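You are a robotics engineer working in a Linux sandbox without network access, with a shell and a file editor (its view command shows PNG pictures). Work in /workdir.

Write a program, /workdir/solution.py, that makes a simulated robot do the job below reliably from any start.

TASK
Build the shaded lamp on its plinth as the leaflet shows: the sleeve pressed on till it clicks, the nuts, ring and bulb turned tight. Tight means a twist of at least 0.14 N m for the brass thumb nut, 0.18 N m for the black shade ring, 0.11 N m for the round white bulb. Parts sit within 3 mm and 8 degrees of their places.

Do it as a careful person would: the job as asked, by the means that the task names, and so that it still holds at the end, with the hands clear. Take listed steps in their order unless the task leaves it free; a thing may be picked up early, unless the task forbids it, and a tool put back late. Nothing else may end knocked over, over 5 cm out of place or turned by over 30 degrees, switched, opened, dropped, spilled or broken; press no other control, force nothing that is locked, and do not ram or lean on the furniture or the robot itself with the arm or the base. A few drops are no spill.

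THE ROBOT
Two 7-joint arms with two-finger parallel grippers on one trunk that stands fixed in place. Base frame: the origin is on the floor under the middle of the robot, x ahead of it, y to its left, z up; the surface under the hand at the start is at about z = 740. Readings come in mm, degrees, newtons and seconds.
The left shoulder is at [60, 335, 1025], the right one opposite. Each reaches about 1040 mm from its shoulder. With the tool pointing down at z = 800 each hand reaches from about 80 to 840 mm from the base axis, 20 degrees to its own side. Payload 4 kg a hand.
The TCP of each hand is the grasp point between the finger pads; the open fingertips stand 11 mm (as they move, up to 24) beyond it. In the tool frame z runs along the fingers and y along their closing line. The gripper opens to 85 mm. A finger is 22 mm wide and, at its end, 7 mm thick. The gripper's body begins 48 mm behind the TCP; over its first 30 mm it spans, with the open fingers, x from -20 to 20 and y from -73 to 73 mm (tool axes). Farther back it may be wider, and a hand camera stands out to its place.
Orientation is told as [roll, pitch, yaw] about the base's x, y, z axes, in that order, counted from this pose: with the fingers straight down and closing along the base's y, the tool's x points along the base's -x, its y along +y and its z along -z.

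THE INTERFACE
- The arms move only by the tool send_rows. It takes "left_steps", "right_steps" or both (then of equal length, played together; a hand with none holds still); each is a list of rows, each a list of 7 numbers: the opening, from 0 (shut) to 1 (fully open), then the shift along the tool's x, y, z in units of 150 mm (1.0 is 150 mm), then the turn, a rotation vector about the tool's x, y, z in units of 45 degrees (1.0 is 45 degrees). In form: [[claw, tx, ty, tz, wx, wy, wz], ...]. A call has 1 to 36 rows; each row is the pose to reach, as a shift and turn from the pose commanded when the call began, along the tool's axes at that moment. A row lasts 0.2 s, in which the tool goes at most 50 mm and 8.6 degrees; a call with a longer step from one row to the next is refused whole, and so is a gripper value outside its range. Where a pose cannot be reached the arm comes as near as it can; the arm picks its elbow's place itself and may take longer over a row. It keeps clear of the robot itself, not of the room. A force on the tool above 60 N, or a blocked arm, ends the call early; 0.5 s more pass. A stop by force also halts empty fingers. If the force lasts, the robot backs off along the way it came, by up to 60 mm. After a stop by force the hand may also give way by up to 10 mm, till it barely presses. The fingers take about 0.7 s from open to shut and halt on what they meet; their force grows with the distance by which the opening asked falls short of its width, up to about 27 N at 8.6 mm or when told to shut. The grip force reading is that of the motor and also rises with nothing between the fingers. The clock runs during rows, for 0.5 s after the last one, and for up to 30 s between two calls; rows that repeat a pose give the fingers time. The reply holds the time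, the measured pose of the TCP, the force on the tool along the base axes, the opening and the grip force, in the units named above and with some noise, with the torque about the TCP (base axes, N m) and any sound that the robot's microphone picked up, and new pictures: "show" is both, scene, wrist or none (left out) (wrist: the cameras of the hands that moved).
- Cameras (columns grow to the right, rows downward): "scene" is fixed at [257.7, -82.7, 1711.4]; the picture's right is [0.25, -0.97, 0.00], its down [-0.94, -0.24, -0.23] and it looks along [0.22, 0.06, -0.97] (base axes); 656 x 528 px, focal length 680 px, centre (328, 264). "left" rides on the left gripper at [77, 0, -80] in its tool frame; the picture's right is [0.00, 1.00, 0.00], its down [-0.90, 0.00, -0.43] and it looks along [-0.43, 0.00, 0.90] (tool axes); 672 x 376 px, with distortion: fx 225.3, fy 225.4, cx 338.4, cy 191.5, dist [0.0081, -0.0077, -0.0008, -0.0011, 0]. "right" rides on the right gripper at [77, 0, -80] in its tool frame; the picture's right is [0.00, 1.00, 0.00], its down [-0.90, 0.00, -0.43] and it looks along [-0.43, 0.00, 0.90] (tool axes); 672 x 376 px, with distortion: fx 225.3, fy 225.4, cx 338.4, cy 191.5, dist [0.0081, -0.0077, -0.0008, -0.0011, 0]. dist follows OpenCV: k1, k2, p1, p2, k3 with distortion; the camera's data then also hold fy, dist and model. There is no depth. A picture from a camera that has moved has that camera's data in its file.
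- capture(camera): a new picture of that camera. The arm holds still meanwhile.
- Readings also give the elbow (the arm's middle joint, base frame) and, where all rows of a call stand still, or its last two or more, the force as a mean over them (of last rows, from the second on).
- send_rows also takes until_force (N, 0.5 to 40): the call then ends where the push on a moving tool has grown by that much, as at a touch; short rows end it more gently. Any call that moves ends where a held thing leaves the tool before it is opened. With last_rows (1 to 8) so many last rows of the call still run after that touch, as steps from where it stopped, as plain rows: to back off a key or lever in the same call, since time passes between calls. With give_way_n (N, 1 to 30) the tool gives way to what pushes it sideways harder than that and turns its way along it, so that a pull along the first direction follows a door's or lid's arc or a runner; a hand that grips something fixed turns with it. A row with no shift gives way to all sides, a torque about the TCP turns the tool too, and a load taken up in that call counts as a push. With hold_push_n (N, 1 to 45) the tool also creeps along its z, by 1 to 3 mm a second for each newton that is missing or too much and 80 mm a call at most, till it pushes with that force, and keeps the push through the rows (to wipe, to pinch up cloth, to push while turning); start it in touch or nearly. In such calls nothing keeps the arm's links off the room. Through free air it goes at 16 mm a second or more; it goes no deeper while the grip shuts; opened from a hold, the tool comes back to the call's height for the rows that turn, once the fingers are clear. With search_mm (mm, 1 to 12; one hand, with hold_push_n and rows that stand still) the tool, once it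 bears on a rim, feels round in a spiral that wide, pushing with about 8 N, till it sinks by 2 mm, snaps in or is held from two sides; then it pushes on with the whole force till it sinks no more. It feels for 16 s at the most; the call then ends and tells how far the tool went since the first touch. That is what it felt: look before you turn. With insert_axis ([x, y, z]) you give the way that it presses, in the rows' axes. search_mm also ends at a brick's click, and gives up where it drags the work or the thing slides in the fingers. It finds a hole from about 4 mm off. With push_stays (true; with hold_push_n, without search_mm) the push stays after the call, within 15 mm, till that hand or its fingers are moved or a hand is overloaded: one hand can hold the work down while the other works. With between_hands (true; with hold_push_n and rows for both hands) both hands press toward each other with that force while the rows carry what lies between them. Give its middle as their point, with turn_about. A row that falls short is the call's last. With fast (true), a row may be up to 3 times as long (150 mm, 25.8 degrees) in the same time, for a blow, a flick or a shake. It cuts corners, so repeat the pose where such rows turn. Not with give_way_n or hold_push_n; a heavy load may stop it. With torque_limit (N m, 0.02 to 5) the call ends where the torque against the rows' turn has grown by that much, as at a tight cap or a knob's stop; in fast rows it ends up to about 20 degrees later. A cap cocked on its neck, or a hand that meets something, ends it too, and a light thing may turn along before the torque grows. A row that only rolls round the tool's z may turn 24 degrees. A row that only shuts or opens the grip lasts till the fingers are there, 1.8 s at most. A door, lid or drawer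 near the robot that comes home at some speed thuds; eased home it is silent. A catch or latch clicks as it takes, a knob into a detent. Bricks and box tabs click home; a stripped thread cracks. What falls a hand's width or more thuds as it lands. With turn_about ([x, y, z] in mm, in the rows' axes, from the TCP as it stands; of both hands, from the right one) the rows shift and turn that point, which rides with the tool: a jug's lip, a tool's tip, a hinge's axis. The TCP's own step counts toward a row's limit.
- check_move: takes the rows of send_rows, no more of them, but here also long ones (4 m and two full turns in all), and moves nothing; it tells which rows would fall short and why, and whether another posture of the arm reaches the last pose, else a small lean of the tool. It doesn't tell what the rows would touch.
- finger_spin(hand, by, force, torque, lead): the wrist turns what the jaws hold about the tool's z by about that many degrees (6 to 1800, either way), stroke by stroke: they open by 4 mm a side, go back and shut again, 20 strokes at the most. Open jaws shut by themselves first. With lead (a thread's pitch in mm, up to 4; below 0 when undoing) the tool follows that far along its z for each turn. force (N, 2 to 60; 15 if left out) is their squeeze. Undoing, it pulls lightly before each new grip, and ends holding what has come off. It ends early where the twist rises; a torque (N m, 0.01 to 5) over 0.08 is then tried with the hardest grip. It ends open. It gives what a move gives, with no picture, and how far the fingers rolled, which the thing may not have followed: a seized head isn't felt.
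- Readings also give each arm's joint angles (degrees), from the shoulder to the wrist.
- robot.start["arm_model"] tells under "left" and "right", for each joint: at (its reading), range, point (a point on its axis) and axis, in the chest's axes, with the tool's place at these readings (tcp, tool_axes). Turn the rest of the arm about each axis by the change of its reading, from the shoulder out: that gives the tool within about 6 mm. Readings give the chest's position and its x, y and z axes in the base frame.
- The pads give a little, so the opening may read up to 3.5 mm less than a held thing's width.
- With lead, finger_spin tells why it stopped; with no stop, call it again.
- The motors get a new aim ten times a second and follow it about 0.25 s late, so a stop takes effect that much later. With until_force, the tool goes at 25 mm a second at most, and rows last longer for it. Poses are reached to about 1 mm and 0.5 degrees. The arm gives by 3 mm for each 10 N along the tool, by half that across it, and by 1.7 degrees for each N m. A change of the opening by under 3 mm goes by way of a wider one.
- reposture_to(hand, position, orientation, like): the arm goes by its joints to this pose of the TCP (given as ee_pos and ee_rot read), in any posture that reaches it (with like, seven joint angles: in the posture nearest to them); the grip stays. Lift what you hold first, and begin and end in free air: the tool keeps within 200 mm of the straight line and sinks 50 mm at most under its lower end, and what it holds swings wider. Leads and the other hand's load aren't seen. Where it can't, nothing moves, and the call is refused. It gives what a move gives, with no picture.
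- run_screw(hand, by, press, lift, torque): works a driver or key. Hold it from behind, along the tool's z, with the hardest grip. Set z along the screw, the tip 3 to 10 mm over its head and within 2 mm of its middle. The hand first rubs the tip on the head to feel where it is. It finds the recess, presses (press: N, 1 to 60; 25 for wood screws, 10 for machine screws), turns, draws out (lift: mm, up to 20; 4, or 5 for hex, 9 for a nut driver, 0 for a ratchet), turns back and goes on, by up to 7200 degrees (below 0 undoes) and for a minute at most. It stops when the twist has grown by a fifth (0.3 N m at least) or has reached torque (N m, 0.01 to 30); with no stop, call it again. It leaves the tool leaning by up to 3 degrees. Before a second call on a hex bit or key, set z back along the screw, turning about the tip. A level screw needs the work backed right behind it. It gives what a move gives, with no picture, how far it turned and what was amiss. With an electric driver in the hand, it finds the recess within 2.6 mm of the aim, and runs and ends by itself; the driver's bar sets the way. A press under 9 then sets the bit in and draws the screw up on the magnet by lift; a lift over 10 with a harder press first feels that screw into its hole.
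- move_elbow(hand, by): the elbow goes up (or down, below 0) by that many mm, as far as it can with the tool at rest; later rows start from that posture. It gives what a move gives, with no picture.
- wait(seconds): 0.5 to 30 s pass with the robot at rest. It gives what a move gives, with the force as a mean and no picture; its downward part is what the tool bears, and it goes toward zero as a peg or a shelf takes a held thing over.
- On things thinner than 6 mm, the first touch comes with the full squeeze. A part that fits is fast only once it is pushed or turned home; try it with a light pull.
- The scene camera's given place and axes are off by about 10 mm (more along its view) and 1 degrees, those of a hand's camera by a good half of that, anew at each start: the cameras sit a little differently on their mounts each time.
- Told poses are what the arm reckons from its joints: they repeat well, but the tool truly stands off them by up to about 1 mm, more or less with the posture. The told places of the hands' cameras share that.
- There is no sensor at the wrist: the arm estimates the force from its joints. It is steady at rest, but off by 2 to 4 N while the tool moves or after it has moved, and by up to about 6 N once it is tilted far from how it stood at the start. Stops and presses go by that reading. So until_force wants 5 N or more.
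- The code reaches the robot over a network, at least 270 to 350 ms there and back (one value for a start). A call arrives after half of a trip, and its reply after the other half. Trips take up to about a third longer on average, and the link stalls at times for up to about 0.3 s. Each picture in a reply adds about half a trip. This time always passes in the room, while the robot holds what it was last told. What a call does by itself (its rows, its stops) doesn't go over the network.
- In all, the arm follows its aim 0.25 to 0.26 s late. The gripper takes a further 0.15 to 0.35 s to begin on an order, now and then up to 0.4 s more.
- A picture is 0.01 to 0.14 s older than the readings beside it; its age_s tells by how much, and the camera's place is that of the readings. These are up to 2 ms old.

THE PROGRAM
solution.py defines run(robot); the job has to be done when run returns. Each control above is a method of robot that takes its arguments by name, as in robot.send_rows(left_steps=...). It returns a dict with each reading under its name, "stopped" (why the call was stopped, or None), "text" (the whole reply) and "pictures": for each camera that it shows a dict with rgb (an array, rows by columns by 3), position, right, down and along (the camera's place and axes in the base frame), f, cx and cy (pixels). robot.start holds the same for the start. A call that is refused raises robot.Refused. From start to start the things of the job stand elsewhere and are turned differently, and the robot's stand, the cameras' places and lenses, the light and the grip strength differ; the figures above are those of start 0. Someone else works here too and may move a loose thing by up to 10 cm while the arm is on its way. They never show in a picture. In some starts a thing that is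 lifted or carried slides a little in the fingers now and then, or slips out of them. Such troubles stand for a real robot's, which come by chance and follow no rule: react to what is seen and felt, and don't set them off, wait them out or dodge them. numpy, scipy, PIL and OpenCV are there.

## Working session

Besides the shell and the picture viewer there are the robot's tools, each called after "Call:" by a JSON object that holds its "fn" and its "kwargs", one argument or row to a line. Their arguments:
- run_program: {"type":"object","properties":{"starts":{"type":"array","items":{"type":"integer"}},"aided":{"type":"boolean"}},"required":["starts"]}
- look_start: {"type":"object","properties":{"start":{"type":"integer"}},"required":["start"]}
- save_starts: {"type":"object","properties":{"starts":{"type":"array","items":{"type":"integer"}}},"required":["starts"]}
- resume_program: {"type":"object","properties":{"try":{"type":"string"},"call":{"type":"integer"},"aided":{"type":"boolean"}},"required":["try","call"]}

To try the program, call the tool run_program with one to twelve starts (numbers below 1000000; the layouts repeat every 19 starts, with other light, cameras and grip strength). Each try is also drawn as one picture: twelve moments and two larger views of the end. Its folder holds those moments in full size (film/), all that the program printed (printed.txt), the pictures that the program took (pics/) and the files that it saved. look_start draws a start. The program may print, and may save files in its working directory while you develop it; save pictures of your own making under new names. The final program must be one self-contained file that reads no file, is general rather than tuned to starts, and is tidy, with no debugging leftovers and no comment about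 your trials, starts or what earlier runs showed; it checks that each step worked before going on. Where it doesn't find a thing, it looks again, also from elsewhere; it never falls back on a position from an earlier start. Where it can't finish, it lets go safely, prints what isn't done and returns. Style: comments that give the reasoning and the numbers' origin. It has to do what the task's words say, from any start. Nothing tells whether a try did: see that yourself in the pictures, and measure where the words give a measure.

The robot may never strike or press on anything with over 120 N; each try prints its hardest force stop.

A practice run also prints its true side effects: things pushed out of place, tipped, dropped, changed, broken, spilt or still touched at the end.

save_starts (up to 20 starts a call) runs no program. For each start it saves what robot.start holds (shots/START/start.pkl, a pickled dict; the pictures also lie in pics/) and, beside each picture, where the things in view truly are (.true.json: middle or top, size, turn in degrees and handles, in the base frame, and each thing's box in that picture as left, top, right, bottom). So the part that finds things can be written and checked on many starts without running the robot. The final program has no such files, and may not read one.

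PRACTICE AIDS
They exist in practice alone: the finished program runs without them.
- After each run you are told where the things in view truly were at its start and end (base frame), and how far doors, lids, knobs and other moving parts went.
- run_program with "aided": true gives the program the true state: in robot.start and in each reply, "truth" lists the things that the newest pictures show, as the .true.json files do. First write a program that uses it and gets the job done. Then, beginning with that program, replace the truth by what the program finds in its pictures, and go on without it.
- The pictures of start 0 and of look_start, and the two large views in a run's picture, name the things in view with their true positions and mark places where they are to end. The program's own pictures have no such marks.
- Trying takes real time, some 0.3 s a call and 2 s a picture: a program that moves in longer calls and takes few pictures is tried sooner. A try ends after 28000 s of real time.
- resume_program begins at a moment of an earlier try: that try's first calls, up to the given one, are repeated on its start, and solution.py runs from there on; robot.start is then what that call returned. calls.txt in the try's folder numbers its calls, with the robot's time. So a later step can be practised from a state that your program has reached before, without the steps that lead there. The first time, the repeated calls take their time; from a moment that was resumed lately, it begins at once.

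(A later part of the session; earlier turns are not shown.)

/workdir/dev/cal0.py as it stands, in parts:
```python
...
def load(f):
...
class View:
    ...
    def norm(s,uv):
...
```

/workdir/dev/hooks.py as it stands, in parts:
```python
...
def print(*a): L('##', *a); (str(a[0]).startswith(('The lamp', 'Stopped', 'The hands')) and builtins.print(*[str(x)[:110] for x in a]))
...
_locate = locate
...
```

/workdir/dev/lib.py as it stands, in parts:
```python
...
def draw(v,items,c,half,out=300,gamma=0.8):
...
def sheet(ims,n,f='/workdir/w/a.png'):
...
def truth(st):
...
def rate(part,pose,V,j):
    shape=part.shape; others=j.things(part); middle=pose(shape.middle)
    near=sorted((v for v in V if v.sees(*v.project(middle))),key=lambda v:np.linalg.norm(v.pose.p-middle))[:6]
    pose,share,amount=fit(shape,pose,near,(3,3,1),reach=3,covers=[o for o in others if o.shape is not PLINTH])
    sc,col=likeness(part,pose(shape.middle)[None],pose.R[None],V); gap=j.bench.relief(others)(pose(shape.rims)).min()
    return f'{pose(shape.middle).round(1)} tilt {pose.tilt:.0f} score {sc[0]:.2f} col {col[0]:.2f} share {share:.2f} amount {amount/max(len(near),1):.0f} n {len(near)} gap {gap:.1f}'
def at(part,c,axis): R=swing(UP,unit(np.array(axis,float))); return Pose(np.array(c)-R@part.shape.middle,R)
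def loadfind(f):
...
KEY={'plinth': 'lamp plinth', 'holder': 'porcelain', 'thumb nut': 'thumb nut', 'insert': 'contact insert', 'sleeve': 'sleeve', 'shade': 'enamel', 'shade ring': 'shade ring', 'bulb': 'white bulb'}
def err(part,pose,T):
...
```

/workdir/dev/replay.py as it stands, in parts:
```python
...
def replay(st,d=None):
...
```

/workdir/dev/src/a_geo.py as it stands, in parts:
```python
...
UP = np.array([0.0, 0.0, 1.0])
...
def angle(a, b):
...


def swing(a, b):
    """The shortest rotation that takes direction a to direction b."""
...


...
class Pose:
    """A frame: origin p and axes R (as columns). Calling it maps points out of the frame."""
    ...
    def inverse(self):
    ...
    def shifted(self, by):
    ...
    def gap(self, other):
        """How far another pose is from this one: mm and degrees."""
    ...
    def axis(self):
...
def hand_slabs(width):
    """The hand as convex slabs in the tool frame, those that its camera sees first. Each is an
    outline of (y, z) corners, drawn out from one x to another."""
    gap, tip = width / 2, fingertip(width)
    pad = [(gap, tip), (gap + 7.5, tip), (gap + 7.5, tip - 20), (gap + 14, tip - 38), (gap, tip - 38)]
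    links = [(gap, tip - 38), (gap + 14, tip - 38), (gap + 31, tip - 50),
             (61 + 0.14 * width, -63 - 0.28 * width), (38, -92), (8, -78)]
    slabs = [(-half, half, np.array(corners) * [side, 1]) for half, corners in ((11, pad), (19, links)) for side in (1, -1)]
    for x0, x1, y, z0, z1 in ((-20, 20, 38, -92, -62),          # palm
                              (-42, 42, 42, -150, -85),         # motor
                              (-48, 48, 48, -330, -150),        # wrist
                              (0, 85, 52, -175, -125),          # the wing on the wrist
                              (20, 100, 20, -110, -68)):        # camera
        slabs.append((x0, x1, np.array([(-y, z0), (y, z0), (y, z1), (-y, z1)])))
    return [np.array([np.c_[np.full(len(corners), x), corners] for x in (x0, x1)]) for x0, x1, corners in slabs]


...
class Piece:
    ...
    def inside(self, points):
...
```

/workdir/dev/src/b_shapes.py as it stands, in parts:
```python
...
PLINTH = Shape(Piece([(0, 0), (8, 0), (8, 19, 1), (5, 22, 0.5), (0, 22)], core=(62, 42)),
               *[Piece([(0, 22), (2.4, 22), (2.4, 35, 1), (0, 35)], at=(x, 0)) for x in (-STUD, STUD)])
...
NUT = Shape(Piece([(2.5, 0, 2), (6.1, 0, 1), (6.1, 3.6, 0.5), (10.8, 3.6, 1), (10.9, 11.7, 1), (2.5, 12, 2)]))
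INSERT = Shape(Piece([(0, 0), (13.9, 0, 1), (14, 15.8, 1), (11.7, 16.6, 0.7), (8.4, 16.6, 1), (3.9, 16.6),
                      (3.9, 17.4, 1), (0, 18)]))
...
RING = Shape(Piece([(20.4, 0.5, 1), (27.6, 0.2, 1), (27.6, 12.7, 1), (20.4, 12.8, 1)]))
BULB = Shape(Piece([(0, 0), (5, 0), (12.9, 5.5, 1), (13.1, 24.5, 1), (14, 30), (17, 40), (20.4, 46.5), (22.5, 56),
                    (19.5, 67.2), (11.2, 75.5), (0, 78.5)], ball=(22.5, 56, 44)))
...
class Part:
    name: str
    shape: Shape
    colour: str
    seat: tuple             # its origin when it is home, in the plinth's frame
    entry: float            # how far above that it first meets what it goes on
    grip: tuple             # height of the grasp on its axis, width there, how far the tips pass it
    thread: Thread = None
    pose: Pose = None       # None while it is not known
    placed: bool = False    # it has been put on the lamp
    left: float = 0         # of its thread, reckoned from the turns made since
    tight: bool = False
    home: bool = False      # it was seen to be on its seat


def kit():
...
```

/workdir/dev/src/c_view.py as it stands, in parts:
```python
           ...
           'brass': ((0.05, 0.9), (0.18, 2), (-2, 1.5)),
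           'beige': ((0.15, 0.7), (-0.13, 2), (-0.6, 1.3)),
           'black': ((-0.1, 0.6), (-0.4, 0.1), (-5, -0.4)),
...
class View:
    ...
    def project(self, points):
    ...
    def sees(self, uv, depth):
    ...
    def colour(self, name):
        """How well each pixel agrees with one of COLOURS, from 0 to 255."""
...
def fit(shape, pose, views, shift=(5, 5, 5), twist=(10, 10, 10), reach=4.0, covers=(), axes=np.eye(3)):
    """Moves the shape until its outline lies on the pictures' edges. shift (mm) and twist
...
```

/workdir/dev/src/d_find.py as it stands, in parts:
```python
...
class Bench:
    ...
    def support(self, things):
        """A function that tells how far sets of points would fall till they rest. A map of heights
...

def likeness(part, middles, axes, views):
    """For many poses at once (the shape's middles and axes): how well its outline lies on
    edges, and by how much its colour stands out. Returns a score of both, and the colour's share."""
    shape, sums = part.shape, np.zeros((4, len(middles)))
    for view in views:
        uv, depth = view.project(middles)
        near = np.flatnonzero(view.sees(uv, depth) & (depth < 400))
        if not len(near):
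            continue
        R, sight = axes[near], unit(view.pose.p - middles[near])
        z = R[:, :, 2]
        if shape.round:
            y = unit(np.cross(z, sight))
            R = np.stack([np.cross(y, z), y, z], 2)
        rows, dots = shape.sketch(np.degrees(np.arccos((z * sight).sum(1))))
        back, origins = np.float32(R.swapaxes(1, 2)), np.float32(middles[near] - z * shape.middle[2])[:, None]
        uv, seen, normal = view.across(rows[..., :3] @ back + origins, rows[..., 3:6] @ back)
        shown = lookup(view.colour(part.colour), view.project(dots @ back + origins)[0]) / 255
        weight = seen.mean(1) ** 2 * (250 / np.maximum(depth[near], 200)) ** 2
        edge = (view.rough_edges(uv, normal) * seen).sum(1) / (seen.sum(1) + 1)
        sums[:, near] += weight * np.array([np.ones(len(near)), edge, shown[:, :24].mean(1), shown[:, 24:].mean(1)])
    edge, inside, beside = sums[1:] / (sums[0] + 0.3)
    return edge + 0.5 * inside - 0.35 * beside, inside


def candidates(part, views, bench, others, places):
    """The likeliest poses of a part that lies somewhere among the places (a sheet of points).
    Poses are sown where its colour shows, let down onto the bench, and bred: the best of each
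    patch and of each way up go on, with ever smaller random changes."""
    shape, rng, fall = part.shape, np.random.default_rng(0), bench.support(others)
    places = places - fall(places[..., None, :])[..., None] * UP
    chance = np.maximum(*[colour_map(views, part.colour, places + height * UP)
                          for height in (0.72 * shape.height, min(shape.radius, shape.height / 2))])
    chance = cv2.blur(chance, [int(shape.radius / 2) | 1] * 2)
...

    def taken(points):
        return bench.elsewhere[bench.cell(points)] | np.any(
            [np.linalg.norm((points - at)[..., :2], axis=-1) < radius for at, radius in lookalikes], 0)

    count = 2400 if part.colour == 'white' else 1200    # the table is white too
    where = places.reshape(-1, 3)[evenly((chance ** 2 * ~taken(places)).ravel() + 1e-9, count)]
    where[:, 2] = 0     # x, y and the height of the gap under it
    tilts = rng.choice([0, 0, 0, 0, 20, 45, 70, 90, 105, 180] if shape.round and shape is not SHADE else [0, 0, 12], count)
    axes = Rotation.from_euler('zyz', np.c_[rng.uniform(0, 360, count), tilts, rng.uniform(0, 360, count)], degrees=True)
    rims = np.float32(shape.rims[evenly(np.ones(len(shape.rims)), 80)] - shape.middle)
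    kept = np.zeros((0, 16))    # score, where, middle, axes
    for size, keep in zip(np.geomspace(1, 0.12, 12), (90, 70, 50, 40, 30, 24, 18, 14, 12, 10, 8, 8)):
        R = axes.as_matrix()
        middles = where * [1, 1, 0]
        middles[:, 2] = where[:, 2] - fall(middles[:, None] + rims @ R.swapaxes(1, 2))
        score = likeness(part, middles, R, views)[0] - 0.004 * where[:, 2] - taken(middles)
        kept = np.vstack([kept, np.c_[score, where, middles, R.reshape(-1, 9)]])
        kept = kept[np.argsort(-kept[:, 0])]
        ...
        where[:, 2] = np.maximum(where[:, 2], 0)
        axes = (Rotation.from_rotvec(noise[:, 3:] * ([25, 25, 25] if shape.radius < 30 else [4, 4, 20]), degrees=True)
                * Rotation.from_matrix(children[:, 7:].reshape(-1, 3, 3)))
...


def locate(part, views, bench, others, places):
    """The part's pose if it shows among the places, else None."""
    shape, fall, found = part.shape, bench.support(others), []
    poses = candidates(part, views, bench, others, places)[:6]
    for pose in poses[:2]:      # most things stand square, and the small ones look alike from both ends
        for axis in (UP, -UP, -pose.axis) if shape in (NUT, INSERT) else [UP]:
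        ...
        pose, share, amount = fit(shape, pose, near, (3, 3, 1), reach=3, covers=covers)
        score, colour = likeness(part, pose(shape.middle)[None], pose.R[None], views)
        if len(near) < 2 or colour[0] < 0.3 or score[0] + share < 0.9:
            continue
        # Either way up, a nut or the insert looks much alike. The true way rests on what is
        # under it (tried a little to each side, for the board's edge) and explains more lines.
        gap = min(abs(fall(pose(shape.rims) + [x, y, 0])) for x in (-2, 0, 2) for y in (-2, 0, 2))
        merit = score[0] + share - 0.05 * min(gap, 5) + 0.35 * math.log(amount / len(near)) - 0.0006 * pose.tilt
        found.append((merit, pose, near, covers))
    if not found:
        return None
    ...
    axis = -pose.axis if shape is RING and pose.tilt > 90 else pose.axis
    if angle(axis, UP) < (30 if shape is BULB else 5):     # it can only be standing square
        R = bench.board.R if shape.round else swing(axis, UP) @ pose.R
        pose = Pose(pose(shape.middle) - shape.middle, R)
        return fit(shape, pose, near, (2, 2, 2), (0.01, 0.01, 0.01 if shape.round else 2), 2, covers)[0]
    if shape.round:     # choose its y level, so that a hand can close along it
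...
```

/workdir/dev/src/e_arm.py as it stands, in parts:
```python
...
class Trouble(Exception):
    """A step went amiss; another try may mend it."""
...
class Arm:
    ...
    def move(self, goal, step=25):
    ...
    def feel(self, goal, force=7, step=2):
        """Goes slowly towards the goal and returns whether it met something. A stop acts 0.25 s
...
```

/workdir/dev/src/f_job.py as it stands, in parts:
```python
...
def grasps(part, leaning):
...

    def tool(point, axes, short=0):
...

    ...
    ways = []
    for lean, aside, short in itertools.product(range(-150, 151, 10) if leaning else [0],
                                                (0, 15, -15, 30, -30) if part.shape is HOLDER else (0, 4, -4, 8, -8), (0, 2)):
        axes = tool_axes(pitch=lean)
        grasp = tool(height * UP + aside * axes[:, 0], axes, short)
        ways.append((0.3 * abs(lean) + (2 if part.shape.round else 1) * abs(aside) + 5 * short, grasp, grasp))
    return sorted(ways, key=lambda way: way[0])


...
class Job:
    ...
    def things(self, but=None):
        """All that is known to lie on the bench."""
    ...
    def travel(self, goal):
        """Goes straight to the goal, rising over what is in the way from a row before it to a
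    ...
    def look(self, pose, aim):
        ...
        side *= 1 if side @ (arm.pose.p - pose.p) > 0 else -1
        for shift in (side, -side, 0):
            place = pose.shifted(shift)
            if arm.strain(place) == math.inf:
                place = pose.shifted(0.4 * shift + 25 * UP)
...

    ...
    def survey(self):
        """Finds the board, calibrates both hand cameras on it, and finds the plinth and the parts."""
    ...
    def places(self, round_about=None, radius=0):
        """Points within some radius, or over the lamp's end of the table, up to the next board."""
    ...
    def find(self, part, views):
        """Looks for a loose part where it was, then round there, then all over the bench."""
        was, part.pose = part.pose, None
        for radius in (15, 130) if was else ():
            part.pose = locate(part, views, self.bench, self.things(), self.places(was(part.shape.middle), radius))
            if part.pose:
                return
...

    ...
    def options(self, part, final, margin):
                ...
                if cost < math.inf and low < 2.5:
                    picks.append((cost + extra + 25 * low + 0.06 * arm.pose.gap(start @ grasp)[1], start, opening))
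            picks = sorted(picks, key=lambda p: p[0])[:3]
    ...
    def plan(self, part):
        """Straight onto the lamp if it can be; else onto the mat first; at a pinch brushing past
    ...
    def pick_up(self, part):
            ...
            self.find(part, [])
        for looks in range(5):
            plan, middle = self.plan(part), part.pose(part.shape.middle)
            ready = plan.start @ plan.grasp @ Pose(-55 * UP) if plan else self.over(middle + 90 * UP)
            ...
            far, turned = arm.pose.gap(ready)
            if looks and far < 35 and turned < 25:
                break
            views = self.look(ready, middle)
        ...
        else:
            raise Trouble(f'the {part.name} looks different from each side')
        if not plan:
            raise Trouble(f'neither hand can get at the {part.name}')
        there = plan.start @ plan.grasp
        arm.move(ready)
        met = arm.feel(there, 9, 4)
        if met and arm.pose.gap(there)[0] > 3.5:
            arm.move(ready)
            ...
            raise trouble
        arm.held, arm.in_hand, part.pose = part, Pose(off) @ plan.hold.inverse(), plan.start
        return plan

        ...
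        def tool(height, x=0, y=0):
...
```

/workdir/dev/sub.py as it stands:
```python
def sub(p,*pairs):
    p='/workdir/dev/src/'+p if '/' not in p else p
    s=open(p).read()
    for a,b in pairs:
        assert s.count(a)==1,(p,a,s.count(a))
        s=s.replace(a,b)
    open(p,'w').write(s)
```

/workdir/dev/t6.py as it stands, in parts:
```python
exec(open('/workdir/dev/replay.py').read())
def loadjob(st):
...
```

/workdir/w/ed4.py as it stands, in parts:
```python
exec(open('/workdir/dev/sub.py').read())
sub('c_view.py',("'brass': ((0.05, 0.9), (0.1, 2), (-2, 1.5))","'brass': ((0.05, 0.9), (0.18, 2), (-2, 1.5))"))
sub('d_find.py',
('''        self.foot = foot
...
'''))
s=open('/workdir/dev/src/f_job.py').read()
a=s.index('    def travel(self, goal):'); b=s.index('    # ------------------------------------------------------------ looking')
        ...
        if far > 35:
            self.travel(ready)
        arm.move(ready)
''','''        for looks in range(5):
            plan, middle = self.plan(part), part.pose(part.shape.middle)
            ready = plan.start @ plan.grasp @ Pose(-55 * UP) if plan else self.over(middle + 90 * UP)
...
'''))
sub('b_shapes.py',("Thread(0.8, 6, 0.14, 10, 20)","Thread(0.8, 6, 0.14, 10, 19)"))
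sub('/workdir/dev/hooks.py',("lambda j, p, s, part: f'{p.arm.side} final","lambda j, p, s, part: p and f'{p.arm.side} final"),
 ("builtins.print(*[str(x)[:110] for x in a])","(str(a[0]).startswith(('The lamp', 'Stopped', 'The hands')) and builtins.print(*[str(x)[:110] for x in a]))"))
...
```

```bash
cd /workdir; cp -r dev/src w/src_032; cat > w/ed5.py <<'E'
exec(open('/workdir/dev/sub.py').read())
sub('c_view.py',("'beige': ((0.15, 0.7), (-0.13, 2), (-0.6, 1.3))","'beige': ((0.15, 0.48), (-0.13, 2), (-0.8, 1.3))"))
sub('a_geo.py',("pad = [(gap, tip), (gap + 7.5, tip), (gap + 7.5, tip - 20), (gap + 14, tip - 38), (gap, tip - 38)]",
                "pad = [(gap, tip), (gap + 7.5, tip), (gap + 12, tip - 16), (gap + 14, tip - 38), (gap, tip - 38)]"))
sub('d_find.py',
("""else [0, 0, 12], count)""","""else [0, 0, 0, 12, 25], count)"""),
("""else [4, 4, 20]), degrees=True)""","""else [8, 8, 20]), degrees=True)"""),
('''def locate(part, views, bench, others, places):
    """The part's pose if it shows among the places, else None."""
    shape, fall, found = part.shape, bench.support(others), []
    poses = candidates(part, views, bench, others, places)[:6]
''','''def locate(part, views, bench, others, places, was=None):
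    """The part's pose if it shows among the places or where it was, else None."""
    shape, fall, found = part.shape, bench.support(others), []
    poses = candidates(part, views, bench, others, places, was)[:6]
'''),
('''def candidates(part, views, bench, others, places):''','''def candidates(part, views, bench, others, places, was):'''),
('''    rims = np.float32(shape.rims[evenly''','''    if was:
        where[::8] = was(shape.middle) * [1, 1, 0] + rng.normal(size=(count // 8, 3)) * [3, 3, 0]
        axes[::16] = Rotation.from_matrix([was.R] * (count // 16))
    rims = np.float32(shape.rims[evenly'''),
('''    if angle(axis, UP) < (30 if shape is BULB else 5):     # it can only be standing square
        R = bench.board.R if shape.round else swing(axis, UP) @ pose.R
        pose = Pose(pose(shape.middle) - shape.middle, R)
''','''    plumb = UP * np.sign(axis[2])
    if angle(axis, plumb) < (30 if shape is BULB else 5):     # it can only be standing square
        R = bench.board.R * [plumb[2], 1, plumb[2]] if shape.round else swing(axis, plumb) @ pose.R
        pose = Pose(pose(shape.middle) - R @ shape.middle, R)
'''))
sub('b_shapes.py',("    home: bool = False      # it was seen to be on its seat\n","    home: bool = False      # it was seen to be on its seat\n    misses: tuple = ()      # the tool's poses and openings at which it could not be grasped\n"))
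sub('f_job.py',
('''    for lean, aside, short in itertools.product(range(-150, 151, 10) if leaning else [0],''','''    for lean, aside, short in itertools.product(range(-170, 181, 10) if leaning else [0],'''),
('''        grasp = tool(height * UP + aside * axes[:, 0], axes, short)
''','''        grasp = tool((height * UP if abs(lean) < 110 else part.shape.middle) + aside * axes[:, 0], axes, short)
'''),
('''        """Looks for a loose part where it was, then round there, then all over the bench."""
        was, part.pose = part.pose, None
        for radius in (15, 130) if was else ():
            part.pose = locate(part, views, self.bench, self.things(), self.places(was(part.shape.middle), radius))
''','''        """Looks for a loose part as far round its last place as it may have been moved, then all
        over the bench."""
        was, part.pose = part.pose, None
        if was:
            part.pose = locate(part, views, self.bench, self.things(), self.places(was(part.shape.middle), 130), was)
'''),
('''        for shift in (side, -side, 0):
            place = pose.shifted(shift)
''','''        back = self.bench.board.R[:, 0]
        for shift in (side, -side, 0 * side):
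            if arm.held:    # not over the gap behind the plinth, where a hand could not follow it
                shift = shift - max(shift @ back - 10, 0) * back
            place = pose.shifted(shift)
'''),
('''                    picks.append((cost + extra + 25 * low''','''                    cost += 40 * sum(o == opening and max(pose.gap(start @ grasp)) < 8 for pose, o in part.misses)
                    picks.append((cost + extra + 25 * low'''),
('''        for looks in range(5):
''','''        for looks in range(4):
'''),
('''            if looks and far < 35 and turned < 25:
''','''            if looks == 3 or looks and far < 35 and turned < 25:
'''),
('''        else:
            raise Trouble(f'the {part.name} looks different from each side')
''',''),
('''        arm.move(ready)
        met = arm.feel(there, 9, 4)
''','''        self.travel(ready)
        part.misses += ((there, plan.opening),)
        met = arm.feel(there, 9, 4)
'''),
('''        arm.held, arm.in_hand, part.pose = part, Pose(off) @ plan.hold.inverse(), plan.start
''','''        arm.held, arm.in_hand = part, Pose(off) @ plan.hold.inverse()
        part.pose, part.misses = plan.start, ()
'''))
sub('/workdir/dev/hooks.py',('''def locate(part, views, bench, others, places):
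    t = time.time(); p = _locate(part, views, bench, others, places)''','''def locate(part, views, bench, others, places, was=None):
    t = time.time(); p = _locate(part, views, bench, others, places, was)'''))
E
python w/ed5.py; cat > dev/t8.py <<'E'
# t8.py [glob]: offline locate on find dumps
exec(open('/workdir/dev/lib.py').read())
fs=sorted(glob.glob('/workdir/runs/'+(sys.argv[1] if len(sys.argv)>1 else '032*')+'/find_*.pkl'),key=lambda f:(f.split('/')[-2],int(f.split('_')[-1][:-4])))
k,n=(int(sys.argv[2]),int(sys.argv[3])) if len(sys.argv)>2 else (0,1)
good=0; t0=time.time()
for f in fs[k::n]:
    j,p,V,T=loadfind(f); was,p.pose=p.pose,None
    if was is None: continue
    pose=locate(p,V,j.bench,j.things(),j.places(was(p.shape.middle),130),was); e=err(p,pose,T)
    t=min([t for t in T if KEY[p.name] in t['name']] or [dict(centre=[0,0,0],tilt=-1)],key=lambda t:np.linalg.norm(was(p.shape.middle)-t['centre']))
    vis=sum(bool(v.sees(*v.project(np.array(t['centre'])))) for v in V)
    if e and e[0]<4.5 and abs(e[1]-e[2])<9: good+=1
    else: print(f.split('start')[1],p.name,'true',j.bench.board.inverse()(t['centre']).round(),t['tilt'],'vis',vis,'->',e and np.round(e),flush=True)
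print('good',good,len(fs[k::n]),'%.0fs'%(time.time()-t0))
E
export OMP_NUM_THREADS=1; python dev/t8.py '032*' 0 2 > w/o0.txt 2>&1 & python dev/t8.py '032*' 1 2 > w/o1.txt 2>&1; wait; sort w/o0.txt w/o1.txt
```

```text
137/find_59.pkl holder true [127.   8.  19.] 39 vis 3 -> [ 8.  8. 39.]
137/find_66.pkl holder true [127.   8.  19.] 39 vis 3 -> None
137/find_75.pkl holder true [127.   8.  19.] 39 vis 3 -> [111.  53.  39.]
138/find_59.pkl holder true [112.  51.  31.] 41 vis 3 -> [ 1. 29. 41.]
138/find_66.pkl holder true [112.  51.  31.] 41 vis 2 -> [ 1. 27. 41.]
140/find_407.pkl thumb nut true [131.  58.  10.] 67 vis 2 -> [10. 74. 67.]
140/find_447.pkl thumb nut true [131.  58.  10.] 67 vis 2 -> None
141/find_265.pkl holder true [126.  -1.  19.] 39 vis 3 -> None
141/find_58.pkl holder true [126.  -1.  19.] 39 vis 3 -> [ 9.  5. 39.]
141/find_66.pkl holder true [126.  -1.  19.] 39 vis 2 -> [ 3. 25. 39.]
141/find_76.pkl holder true [126.  -1.  19.] 39 vis 3 -> [120.  12.  39.]
141/find_86.pkl holder true [126.  -1.  19.] 39 vis 3 -> None
143/find_357.pkl insert true [-43.  35.  21.] 180 vis 3 -> [147.  15. 180.]
143/find_371.pkl insert true [-43.  35.  21.] 180 vis 3 -> [ 43.  21. 180.]
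143/find_387.pkl insert true [-43.  35.  21.] 180 vis 3 -> [ 31.  21. 180.]
143/find_60.pkl holder true [ 87. 129.  25.] 9 vis 1 -> None
144/find_118.pkl holder true [128.  18.  19.] 38 vis 3 -> [ 1. 28. 38.]
144/find_126.pkl holder true [128.  18.  19.] 38 vis 3 -> [ 3. 23. 38.]
144/find_59.pkl holder true [128.  18.  19.] 38 vis 3 -> [11.  0. 38.]
144/find_67.pkl holder true [128.  18.  19.] 38 vis 3 -> None
145/find_59.pkl holder true [128.  33.  19.] 36 vis 3 -> None
146/find_471.pkl insert true [-89.   0.  21.] 180 vis 3 -> [  2.   0. 180.]
146/find_478.pkl insert true [-89.   0.  21.] 180 vis 3 -> [133.  43. 180.]
146/find_492.pkl insert true [-89.   0.  21.] 180 vis 3 -> [131.  46. 180.]
146/find_508.pkl insert true [-89.   0.  21.] 180 vis 3 -> [ 75.  49. 180.]
146/find_516.pkl insert true [-89.   0.  21.] 180 vis 3 -> [ 75.  49. 180.]
146/find_532.pkl insert true [-89.   0.  21.] 180 vis 3 -> [ 75.  49. 180.]
147/find_389.pkl insert true [147. 163.  14.] 90 vis 2 -> [211. 116.  90.]
147/find_447.pkl insert true [-11. -45.  26.] 90 vis 3 -> [ 5. 26. 90.]
147/find_535.pkl sleeve true [-1672.  1560.  -716.] 103 vis 0 -> None
150/find_58.pkl holder true [126.  24.  19.] 38 vis 3 -> [ 7.  8. 38.]
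150/find_66.pkl holder true [126.  24.  19.] 38 vis 3 -> [ 6. 13. 38.]
150/find_84.pkl holder true [126.  24.  19.] 38 vis 3 -> None
good 57 76 78s
good 62 76 79s
```

```bash
cd /workdir; cat > w/q3.py <<'E'
exec(open('/workdir/dev/lib.py').read())
ims=[]
for n in sys.argv[1:]:
    a,b=n.split('/'); j,p,V,T=loadfind(glob.glob(f'/workdir/runs/*_start{a}/find_{b}.pkl')[-1]); was,p.pose=p.pose,None
    pose=locate(p,V,j.bench,j.things(),j.places(was(p.shape.middle),130),was)
    t=min([t for t in T if KEY[p.name] in t['name']],key=lambda t:np.linalg.norm(was(p.shape.middle)-t['centre']))
    print(n,p.name,'true',t['centre'],t['tilt'],'was',was(p.shape.middle).round())
    if pose: print('   found',rate(p,pose,V,j))
    if t['tilt'] in (0,180): print('   true ',rate(p,at(p,t['centre'],[0,0.001,1 if t['tilt']==0 else -1]),V,j))
    for v in V[::2]: ims.append(draw(v,[(p.shape,pose)] if pose else [],pose(p.shape.middle) if pose else t['centre'],70,220))
    ims.append(draw(V[-1],[],t['centre'],70,220))
sheet(ims,6)
E
python w/q3.py 143/357 143/371 143/387 146/471 146/478 146/508 147/389 147/447 140/407 141/76
```

```text
143/357 insert true [521.0, 21.0, 761.0] 180 was [575.  24. 788.]
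   found [552.2 165.1 763.6] tilt 15 score 0.48 col 0.30 share 0.47 amount 130 n 3 gap -0.7
   true  [521.1  22.4 761.4] tilt 178 score 0.67 col 0.59 share 0.56 amount 65 n 3 gap -36.6
143/371 insert true [521.0, 21.0, 761.0] 180 was [576.  21. 788.]
   found [562.5   7.4 764.7] tilt 21 score 0.70 col 0.55 share 0.40 amount 119 n 3 gap -0.6
   true  [521.2  23.  761.2] tilt 178 score 0.66 col 0.62 share 0.55 amount 67 n 3 gap -20.9
143/387 insert true [521.0, 21.0, 761.0] 180 was [569.  24. 787.]
   found [553.3  21.  764.5] tilt 20 score 0.68 col 0.55 share 0.34 amount 139 n 3 gap -11.6
   true  [521.4  22.9 761.5] tilt 177 score 0.73 col 0.61 share 0.59 amount 68 n 3 gap -15.1
146/471 insert true [387.0, 59.0, 761.0] 180 was [464.  44. 775.]
   found [387.6  58.1 763.2] tilt 2 score 0.76 col 0.69 share 0.43 amount 138 n 3 gap -65.4
   true  [388.3  58.2 761.2] tilt 178 score 0.78 col 0.72 share 0.57 amount 88 n 3 gap -65.3
146/478 insert true [387.0, 59.0, 761.0] 180 was [387.  58. 763.]
   found [510.8  94.9 796.2] tilt 44 score 0.63 col 0.41 share 0.32 amount 107 n 3 gap -11.6
   true  [388.4  56.8 761.1] tilt 178 score 0.49 col 0.49 share 0.68 amount 38 n 3 gap -67.0
146/508 insert true [387.0, 59.0, 761.0] 180 was [388.  57. 760.]
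   found [461.6  48.6 769.5] tilt 51 score 0.64 col 0.45 share 0.40 amount 138 n 2 gap -9.8
   true  [388.3  56.6 760.5] tilt 178 score 0.67 col 0.59 share 0.80 amount 45 n 3 gap -67.9
147/389 insert true [672.0, 123.0, 754.0] 90 was [630.  -8. 815.]
   found [635.  -84.7 767.1] tilt 116 score 0.63 col 0.55 share 0.41 amount 113 n 3 gap -5.9
147/447 insert true [514.0, -85.0, 766.0] 90 was [528. -85. 815.]
   found [513.2 -84.  770.3] tilt 28 score 0.70 col 0.65 share 0.26 amount 151 n 3 gap -4.7
140/407 thumb nut true [607.0, 117.0, 750.0] 67 was [608. 116. 751.]
   found [604.8 114.4 758.6] tilt 74 score 0.58 col 0.46 share 0.34 amount 110 n 2 gap -0.7
141/76 holder true [601.0, -41.0, 759.0] 39 was [602. -41. 766.]
   found [ 540.9 -146.9  772.7] tilt 12 score 0.49 col 0.38 share 0.50 amount 329 n 3 gap -5.6
```

```bash
cd /workdir; cat > dev/t9.py <<'E'
# t9.py k n: collects features of all hypotheses on find dumps and surveys
exec(open('/workdir/dev/replay.py').read())
def likeness3(part,middles,axes,views):
    import inspect
    return _L3(part,middles,axes,views)
src=open('/workdir/dev/src/d_find.py').read()
a=src.index('def likeness'); b=src.index('def candidates')
exec(src[a:b].replace('def likeness','def _L3').replace('return edge + 0.5 * inside - 0.35 * beside, inside','return edge[0],inside[0],beside[0],sums[0,0]'))
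def hyps(part,views,bench,others,places,was,T):
    shape, fall, found = part.shape, bench.support(others), []
    poses = candidates(part, views, bench, others, places, was)[:8]
    for pose in poses[:3]:
        for axis in (UP, -UP, -pose.axis) if shape in (NUT, INSERT) else [UP]:
            R = swing(pose.axis, axis) @ pose.R
            other = Pose(pose(shape.middle) - R @ shape.middle, R)
            poses.append(other.shifted(-fall(other(shape.rims)) * UP))
    for i,pose in enumerate(poses):
        middle = pose(shape.middle)
        if any(np.linalg.norm(middle - o.pose(o.shape.middle)) < 0.75 * min(o.shape.radius, 20) + 4 for o in others): continue
        near = sorted((v for v in views if v.sees(*v.project(middle))), key=lambda v: np.linalg.norm(v.pose.p - middle))[:6]
        if len(near)<2: continue
        covers = [o for o in others if o.shape is not PLINTH]
        pose, share, amount = fit(shape, pose, near, (3, 3, 1), reach=3, covers=covers)
        e,ins,bes,w=_L3(part, pose(shape.middle)[None], pose.R[None], views)
        gap = min(abs(fall(pose(shape.rims) + [x, y, 0])) for x in (-2, 0, 2) for y in (-2, 0, 2))
        er=err(part,pose,T)
        if er and shape is RING: er=(er[0],min(er[1],180-er[1]),min(er[2],180-er[2]))
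        found.append(dict(i=i,edge=e,inside=ins,beside=bes,w=w,share=share,amount=amount/len(near),n=len(near),gap=gap,tilt=pose.tilt,err=er,loc=bench.board.inverse()(pose(shape.middle)),
            dist=np.mean([np.linalg.norm(v.pose.p-middle) for v in near])))
    return found
k,n=int(sys.argv[1]),int(sys.argv[2]); out={}
for f in sorted(glob.glob('/workdir/runs/03*/find_*.pkl'))[k::n]:
    j,p,V,T=loadfind(f); was,p.pose=p.pose,None
    if was is None: continue
    out[f.split('start')[1]]=(p.name,hyps(p,V,j.bench,j.things(),j.places(was(p.shape.middle),130),was,T))
_loc=locate
for st in list(range(114,133))[k::n]:
    job=replay(st); T,B=truth(st)
    def locate(part,views,bench,others,places,was=None):
        out[f'S{st}/{job.parts.index(part)}']=(part.name,hyps(part,views,bench,others,places,None,T)); return _loc(part,views,bench,others,places)
    try: job.survey()
    except Trouble as e: print(st,e)
pickle.dump(out,open(f'/workdir/w/feat{k}.pkl','wb'))
E
export OMP_NUM_THREADS=1; time (python dev/t9.py 0 2 & python dev/t9.py 1 2; wait)
```

```text
real	7m57.347s
user	14m54.465s
sys	0m3.508s
```

```bash
cd /workdir; cat > w/q4.py <<'E'
import pickle,numpy as np
from scipy.optimize import minimize
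D={}
for k in (0,1): D.update(pickle.load(open(f'/workdir/w/feat{k}.pkl','rb')))
def ok(h): e=h['err']; return e is not None and e[0]<5 and abs(e[1]-e[2])<12
def cur(h): return h['edge']+.5*h['inside']-.35*h['beside']+h['share']-.05*min(h['gap'],5)+.35*np.log(h['amount'])-.0006*h['tilt']
def passes(h): return h['inside']>=.3 and h['edge']+.5*h['inside']-.35*h['beside']+h['share']>=.9
def report(f,passes,show=True):
    bad=0;out=[]
    for k,(name,H) in sorted(D.items()):
        P=[h for h in H if passes(h)]; has=any(ok(h) for h in H); b=max(P,key=f) if P else None
        if b is None and not has or b and ok(b): continue
        bad+=1; d=lambda h:'e%.2f in%.2f be%.2f sh%.2f am%d gap%.1f t%d m%.2f'%(h['edge'],h['inside'],h['beside'],h['share'],h['amount'],h['gap'],h['tilt'],f(h))
        out.append(f"{k[:14]} {name[:6]} "+(f"WRONG {np.round(b['err']).tolist() if b['err'] else None} {d(b)}" if b else 'MISSED')+(' | '+d(max([h for h in H if ok(h)],key=f)) if has else ''))
    if show: print('\n'.join(out))
    print('bad',bad,'of',len(D))
if __name__=='__main__':
  for names in (['thumb nut'],['insert'],['holder'],['sleeve'],['shade ring'],['bulb'],['shade']):
    S=[H for n,H in D.values() if n in names and H]
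    T=[max([h for h in H if ok(h)],key=lambda h:h['share']) for H in S if any(ok(h) for h in H)]
    F=[max([h for h in H if h['err'] and h['err'][0]>20],key=lambda h:h['edge']+.5*h['inside']-.35*h['beside']+h['share']) for H in S if any(h['err'] and h['err'][0]>20 for h in H)]
    print(names,len(T),len(F))
    for key in ('edge','inside','beside','share'): print('   ',key,'true',np.percentile([h[key] for h in T],[0,5,50,95]).round(2),'false',np.percentile([h[key] for h in F] or [0],[5,50,95,100]).round(2))
  report(cur,passes)
E
python w/q4.py
```

```text
['thumb nut'] 77 1
    edge true [0.28 0.37 0.69 0.78] false [-0.1 -0.1 -0.1 -0.1]
    inside true [0.43 0.49 0.72 0.82] false [0.31 0.31 0.31 0.31]
    beside true [0.   0.   0.   0.01] false [0.21 0.21 0.21 0.21]
    share true [0.37 0.4  0.67 0.76] false [0.07 0.07 0.07 0.07]
['insert'] 90 60
    edge true [0.29 0.43 0.67 0.81] false [0.38 0.48 0.58 0.6 ]
    inside true [0.49 0.59 0.78 0.84] false [0.4  0.51 0.73 0.8 ]
    beside true [0.   0.   0.12 0.29] false [0.19 0.34 0.51 0.6 ]
    share true [0.41 0.51 0.71 0.82] false [0.29 0.38 0.5  0.66]
['holder'] 37 54
    edge true [0.57 0.64 0.74 0.79] false [0.19 0.3  0.51 0.64]
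    inside true [0.41 0.55 0.8  0.89] false [0.33 0.73 0.9  0.93]
    beside true [0.   0.   0.09 0.46] false [0.1  0.39 0.85 0.94]
    share true [0.38 0.53 0.62 0.69] false [0.15 0.25 0.47 0.56]
['sleeve'] 19 2
    edge true [0.61 0.64 0.69 0.72] false [0.34 0.37 0.4  0.41]
    inside true [0.72 0.77 0.83 0.9 ] false [0.17 0.39 0.6  0.63]
    beside true [0.06 0.07 0.13 0.28] false [0.09 0.25 0.41 0.43]
    share true [0.54 0.56 0.6  0.65] false [0.27 0.27 0.27 0.27]
['shade ring'] 19 19
    edge true [0.57 0.65 0.72 0.76] false [0.31 0.44 0.5  0.58]
    inside true [0.63 0.64 0.76 0.84] false [0.63 0.7  0.82 0.91]
    beside true [0.02 0.05 0.09 0.21] false [0.03 0.08 0.38 0.78]
    share true [0.32 0.5  0.67 0.71] false [0.24 0.26 0.35 0.55]
['bulb'] 18 19
    edge true [0.51 0.51 0.61 0.76] false [0.22 0.27 0.33 0.33]
    inside true [0.69 0.71 0.76 0.81] false [0.68 0.78 0.86 0.86]
    beside true [0.   0.02 0.25 0.33] false [0.28 0.38 0.61 0.65]
    share true [0.49 0.53 0.61 0.71] false [0.16 0.19 0.21 0.21]
['shade'] 19 19
    edge true [0.88 0.88 0.91 0.92] false [0.29 0.32 0.43 0.44]
    inside true [0.81 0.82 0.85 0.87] false [0.41 0.73 0.85 0.87]
    beside true [0.14 0.22 0.37 0.49] false [0.2  0.51 0.71 0.85]
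    share true [0.67 0.7  0.78 0.91] false [0.19 0.23 0.31 0.32]
137/find_59.pk holder WRONG [8.0, 8.0, 39.0] e0.45 in0.69 be0.32 sh0.34 am380 gap0.1 t7 m3.09
137/find_75.pk holder WRONG [111.0, 53.0, 39.0] e0.51 in0.60 be0.76 sh0.48 am320 gap1.3 t52 m2.95
138/find_66.pk holder WRONG [1.0, 27.0, 41.0] e0.68 in0.72 be0.00 sh0.53 am391 gap0.7 t26 m3.61
140/find_407.p thumb  WRONG [10.0, 74.0, 67.0] e0.37 in0.48 be0.00 sh0.34 am109 gap0.0 t74 m2.54
141/find_58.pk holder WRONG [9.0, 5.0, 39.0] e0.41 in0.76 be0.25 sh0.29 am384 gap0.1 t5 m3.07
141/find_66.pk holder WRONG [3.0, 25.0, 39.0] e0.61 in0.45 be0.13 sh0.44 am299 gap1.2 t24 m3.15
141/find_76.pk holder WRONG [120.0, 12.0, 39.0] e0.48 in0.37 be0.54 sh0.50 am329 gap0.4 t11 m2.98
143/find_357.p insert WRONG [147.0, 15.0, 180.0] e0.46 in0.33 be0.29 sh0.48 am131 gap0.6 t15 m2.67 | e0.44 in0.59 be0.19 sh0.54 am66 gap0.4 t178 m2.55
143/find_371.p insert WRONG [43.0, 21.0, 180.0] e0.51 in0.55 be0.21 sh0.43 am126 gap0.1 t20 m2.82
143/find_387.p insert WRONG [31.0, 21.0, 180.0] e0.51 in0.57 be0.26 sh0.34 am135 gap0.4 t21 m2.72 | e0.49 in0.61 be0.18 sh0.60 am68 gap0.4 t177 m2.69
144/find_126.p holder WRONG [3.0, 23.0, 38.0] e0.51 in0.51 be0.07 sh0.37 am371 gap0.7 t22 m3.13
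144/find_59.pk holder WRONG [10.0, 4.0, 38.0] e0.45 in0.43 be0.20 sh0.35 am363 gap1.0 t3 m2.96
146/find_471.p insert WRONG [4.0, 3.0, 180.0] e0.42 in0.71 be0.03 sh0.40 am138 gap0.1 t2 m2.89 | e0.43 in0.72 be0.03 sh0.57 am88 gap0.1 t177 m2.80
146/find_478.p insert WRONG [133.0, 43.0, 180.0] e0.53 in0.41 be0.29 sh0.32 am106 gap0.0 t43 m2.57 | e0.29 in0.49 be0.15 sh0.66 am38 gap0.0 t178 m2.31
146/find_492.p insert WRONG [131.0, 46.0, 180.0] e0.44 in0.44 be0.27 sh0.41 am132 gap0.6 t46 m2.62
146/find_508.p insert WRONG [75.0, 49.0, 180.0] e0.53 in0.48 be0.21 sh0.38 am140 gap1.6 t49 m2.70 | e0.42 in0.59 be0.12 sh0.80 am44 gap0.5 t177 m2.67
146/find_516.p insert WRONG [75.0, 49.0, 180.0] e0.54 in0.50 be0.22 sh0.37 am140 gap0.5 t49 m2.76 | e0.42 in0.59 be0.11 sh0.82 am44 gap0.6 t177 m2.69
146/find_532.p insert WRONG [75.0, 49.0, 180.0] e0.54 in0.51 be0.19 sh0.39 am142 gap0.4 t49 m2.80 | e0.42 in0.59 be0.12 sh0.83 am44 gap0.1 t177 m2.72
147/find_389.p insert WRONG [211.0, 116.0, 90.0] e0.46 in0.55 be0.30 sh0.41 am112 gap0.5 t115 m2.60
147/find_447.p insert WRONG [5.0, 26.0, 90.0] e0.44 in0.65 be0.17 sh0.25 am150 gap1.1 t25 m2.65
150/find_58.pk holder WRONG [7.0, 8.0, 38.0] e0.41 in0.71 be0.33 sh0.36 am388 gap1.1 t7 m3.03
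150/find_66.pk holder WRONG [6.0, 13.0, 38.0] e0.48 in0.70 be0.22 sh0.34 am359 gap1.2 t13 m3.09
S114/7 bulb WRONG [7.0, 20.0, 0.0] e0.75 in0.82 be0.11 sh0.69 am75 gap2.6 t19 m3.19
S125/2 thumb  WRONG [2.0, 117.0, 53.0] e0.29 in0.55 be0.00 sh0.44 am115 gap0.4 t116 m2.57 | e0.28 in0.54 be0.00 sh0.37 am122 gap1.7 t61 m2.48
S125/6 shade  WRONG [4.0, 12.0, 25.0] e0.56 in0.77 be0.05 sh0.33 am224 gap1.6 t12 m3.07 | e0.57 in0.77 be0.07 sh0.32 am223 gap1.1 t166 m2.99
bad 25 of 304
```

```bash
cd /workdir; cat > w/q5.py <<'E'
exec(open('w/q4.py').read().split("if __name__")[0])
feat=lambda h,name:[h['share'],h['edge'],h['inside'],h['beside'],min(h['gap'],5),np.log(h['amount'])-np.log(AM[name]),h['tilt']/180,1,float(min(h['tilt'],180-h['tilt'])>6)]
AM={n:np.median([h['amount'] for m,H in D.values() if m==n for h in H if ok(h)]) for n in {n for n,_ in D.values()}}
print(AM)
S=[]
for k,(name,H) in D.items():
    if not H: continue
    # leave out near misses: neither right nor wrong
    H=[h for h in H if ok(h) or not(h['err'] and h['err'][0]<12 and abs(h['err'][1]-h['err'][2])<25)]
    if H: S.append((np.array([feat(h,name) for h in H]),np.array([ok(h) for h in H])))
def loss(w,mask):
    w=w*mask; L=0
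    for X,y in S:
        m=X@w; good=m[y].max() if y.any() else 0; rest=np.r_[m[~y],0] if y.any() else m
        L+=np.log1p(np.exp(rest.max()-good))
    return L+0.004*(w**2).sum()
for mask in ([1]*9,[1,1,1,1,1,1,1,1,0],[1,1,1,1,1,0,1,1,0],[1,1,1,1,1,0,0,1,1],[1,1,1,1,0,0,1,1,0]):
    r=minimize(loss,np.array([10,10,5,-3,-.5,1,-1,-10,0.]),args=(np.array(mask),),method='Powell'); w=r.x*mask; print(round(r.fun,1),(w/w[0]).round(2),w[0].round(1))
E
python w/q5.py
```

```text
{'bulb': np.float64(112.16666666666667), 'holder': np.float64(350.8166666666666), 'insert': np.float64(90.06666666666666), 'sleeve': np.float64(239.16666666666669), 'thumb nut': np.float64(88.0), 'shade': np.float64(276.6666666666667), 'shade ring': np.float64(234.16666666666666)}
15.5 [ 1.    0.26  0.27 -0.62 -0.03  0.11 -0.04 -0.54 -0.01] 25.4
15.5 [ 1.    0.23  0.28 -0.6  -0.03  0.1  -0.04 -0.54  0.  ] 25.6
16.3 [ 1.    0.18  0.32 -0.62 -0.03  0.   -0.08 -0.51  0.  ] 25.9
21.8 [ 1.    0.35  0.33 -0.69 -0.03  0.   -0.   -0.6  -0.01] 24.5
18.6 [ 1.    0.11  0.29 -0.54 -0.    0.   -0.07 -0.51  0.  ] 28.3
```

```bash
cd /workdir; cat > w/ed6.py <<'E'
exec(open('/workdir/dev/sub.py').read())
sub('d_find.py',
('''    edges, and by how much its colour stands out. Returns a score of both, and the colour's share."""''',
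 '''    edges, and by how much its colour stands out. Returns a score of both, and how much of that
    colour shows on it and beside it."""'''),
('''    return edge + 0.5 * inside - 0.35 * beside, inside''','''    return edge + 0.5 * inside - 0.6 * beside, inside, beside'''),
('''        score, colour = likeness(part, pose(shape.middle)[None], pose.R[None], views)
        if len(near) < 2 or colour[0] < 0.3 or score[0] + share < 0.9:
            continue
''','''        score, inside, beside = np.ravel(likeness(part, pose(shape.middle)[None], pose.R[None], views))
'''),
('''        merit = score[0] + share - 0.05 * min(gap, 5) + 0.35 * math.log(amount / len(near)) - 0.0006 * pose.tilt
        found.append((merit, pose, near, covers))
''','''        merit = share + 0.25 * score + 0.15 * inside - 0.45 * beside - 0.03 * min(gap, 5)
        if len(near) > 1 and inside > 0.3 and merit > 0.54:
            found.append((merit + 0.1 * math.log(amount / len(near)) - 0.0002 * pose.tilt, pose, near, covers))
'''))
E
python w/ed6.py; cat dev/t5.py; export OMP_NUM_THREADS=1; python dev/t8.py '032*' 0 2 > w/o0.txt 2>&1 & python dev/t8.py '032*' 1 2 > w/o1.txt 2>&1; wait; sort w/o0.txt w/o1.txt
```

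```text
exec(open('/workdir/dev/replay.py').read())
for st in map(int,sys.argv[1:]):
    job=replay(st); T,B=truth(st); t=time.time()
    try: job.survey()
    except Trouble as e: print(st,e)
    b=job.bench.board
    out=[s for e,s in (vs(p,p.pose,T) for p in [job.plinth]+job.parts) if e>2.3]
    print(st,'board',(B.inverse()@b).p.round(1)[:2],'%.2f'%B.gap(b)[1],'plinth',(B.inverse()(job.plinth.pose.p)-[50,0,0]).round(1),out,'%.0fs'%(time.time()-t),flush=True)
    pickle.dump(dict(board=(b.p,b.R),foot=job.bench.foot,things=[(t.name,None if t.pose is None else (t.pose.p,t.pose.R)) for t in [job.plinth]+job.parts],mounts=[a.mount for a in job.arms],mats=[a.mat for a in job.arms]),open(f'/workdir/w/survey{st}.pkl','wb'))
137/find_59.pkl holder true [127.   8.  19.] 39 vis 3 -> None
137/find_66.pkl holder true [127.   8.  19.] 39 vis 3 -> None
137/find_75.pkl holder true [127.   8.  19.] 39 vis 3 -> None
138/find_164.pkl holder true [133.  49.  15.] 20 vis 2 -> [ 2. 10. 20.]
138/find_59.pkl holder true [112.  51.  31.] 41 vis 3 -> None
138/find_66.pkl holder true [112.  51.  31.] 41 vis 2 -> [ 1. 27. 41.]
140/find_283.pkl thumb nut true [131.  58.  10.] 67 vis 3 -> None
140/find_407.pkl thumb nut true [131.  58.  10.] 67 vis 2 -> [10. 74. 67.]
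140/find_447.pkl thumb nut true [131.  58.  10.] 67 vis 2 -> None
141/find_265.pkl holder true [126.  -1.  19.] 39 vis 3 -> None
141/find_58.pkl holder true [126.  -1.  19.] 39 vis 3 -> None
141/find_66.pkl holder true [126.  -1.  19.] 39 vis 2 -> [ 3. 25. 39.]
141/find_76.pkl holder true [126.  -1.  19.] 39 vis 3 -> None
141/find_86.pkl holder true [126.  -1.  19.] 39 vis 3 -> None
143/find_371.pkl insert true [-43.  35.  21.] 180 vis 3 -> [ 44.  20. 180.]
143/find_60.pkl holder true [ 87. 129.  25.] 9 vis 1 -> None
144/find_118.pkl holder true [128.  18.  19.] 38 vis 3 -> [ 1. 28. 38.]
144/find_126.pkl holder true [128.  18.  19.] 38 vis 3 -> [ 3. 23. 38.]
144/find_59.pkl holder true [128.  18.  19.] 38 vis 3 -> None
144/find_67.pkl holder true [128.  18.  19.] 38 vis 3 -> None
145/find_59.pkl holder true [128.  33.  19.] 36 vis 3 -> None
146/find_478.pkl insert true [-89.   0.  21.] 180 vis 3 -> [  3. 154. 180.]
146/find_492.pkl insert true [-89.   0.  21.] 180 vis 3 -> None
147/find_389.pkl insert true [147. 163.  14.] 90 vis 2 -> None
147/find_535.pkl sleeve true [-1672.  1560.  -716.] 103 vis 0 -> None
150/find_58.pkl holder true [126.  24.  19.] 38 vis 3 -> None
150/find_66.pkl holder true [126.  24.  19.] 38 vis 3 -> None
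150/find_84.pkl holder true [126.  24.  19.] 38 vis 3 -> None
good 61 76 71s
good 63 76 71s
```

```bash
cd /workdir; sed -i 's/sc,col=likeness/sc,col,_=likeness/' dev/lib.py; python w/q3.py 140/283 140/407 140/447 143/371 146/478 146/492 147/389 138/66
```

```text
140/283 thumb nut true [607.0, 117.0, 750.0] 67 was [609. 116. 751.]
140/407 thumb nut true [607.0, 117.0, 750.0] 67 was [608. 116. 751.]
   found [604.9 114.1 758.6] tilt 74 score 0.57 col 0.46 share 0.34 amount 110 n 2 gap -0.7
140/447 thumb nut true [607.0, 117.0, 750.0] 67 was [608. 116. 750.]
143/371 insert true [521.0, 21.0, 761.0] 180 was [576.  21. 788.]
   found [561.4   2.5 766.2] tilt 20 score 0.68 col 0.54 share 0.42 amount 129 n 3 gap 1.0
   true  [521.2  23.  761.2] tilt 178 score 0.61 col 0.62 share 0.55 amount 67 n 3 gap -20.9
146/478 insert true [387.0, 59.0, 761.0] 180 was [387.  58. 763.]
   found [387.7  58.6 762.2] tilt 159 score 0.45 col 0.51 share 0.41 amount 44 n 3 gap -56.1
   true  [388.4  56.8 761.1] tilt 178 score 0.45 col 0.49 share 0.68 amount 38 n 3 gap -67.0
146/492 insert true [387.0, 59.0, 761.0] 180 was [389.  57. 761.]
   true  [388.3  56.8 761.2] tilt 178 score 0.40 col 0.45 share 0.65 amount 35 n 3 gap -67.1
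147/389 insert true [672.0, 123.0, 754.0] 90 was [630.  -8. 815.]
138/66 holder true [587.0, 11.0, 771.0] 41 was [588.   9. 775.]
   found [586.7  11.5 771.2] tilt 36 score 1.11 col 0.78 share 0.57 amount 388 n 2 gap -0.8
```

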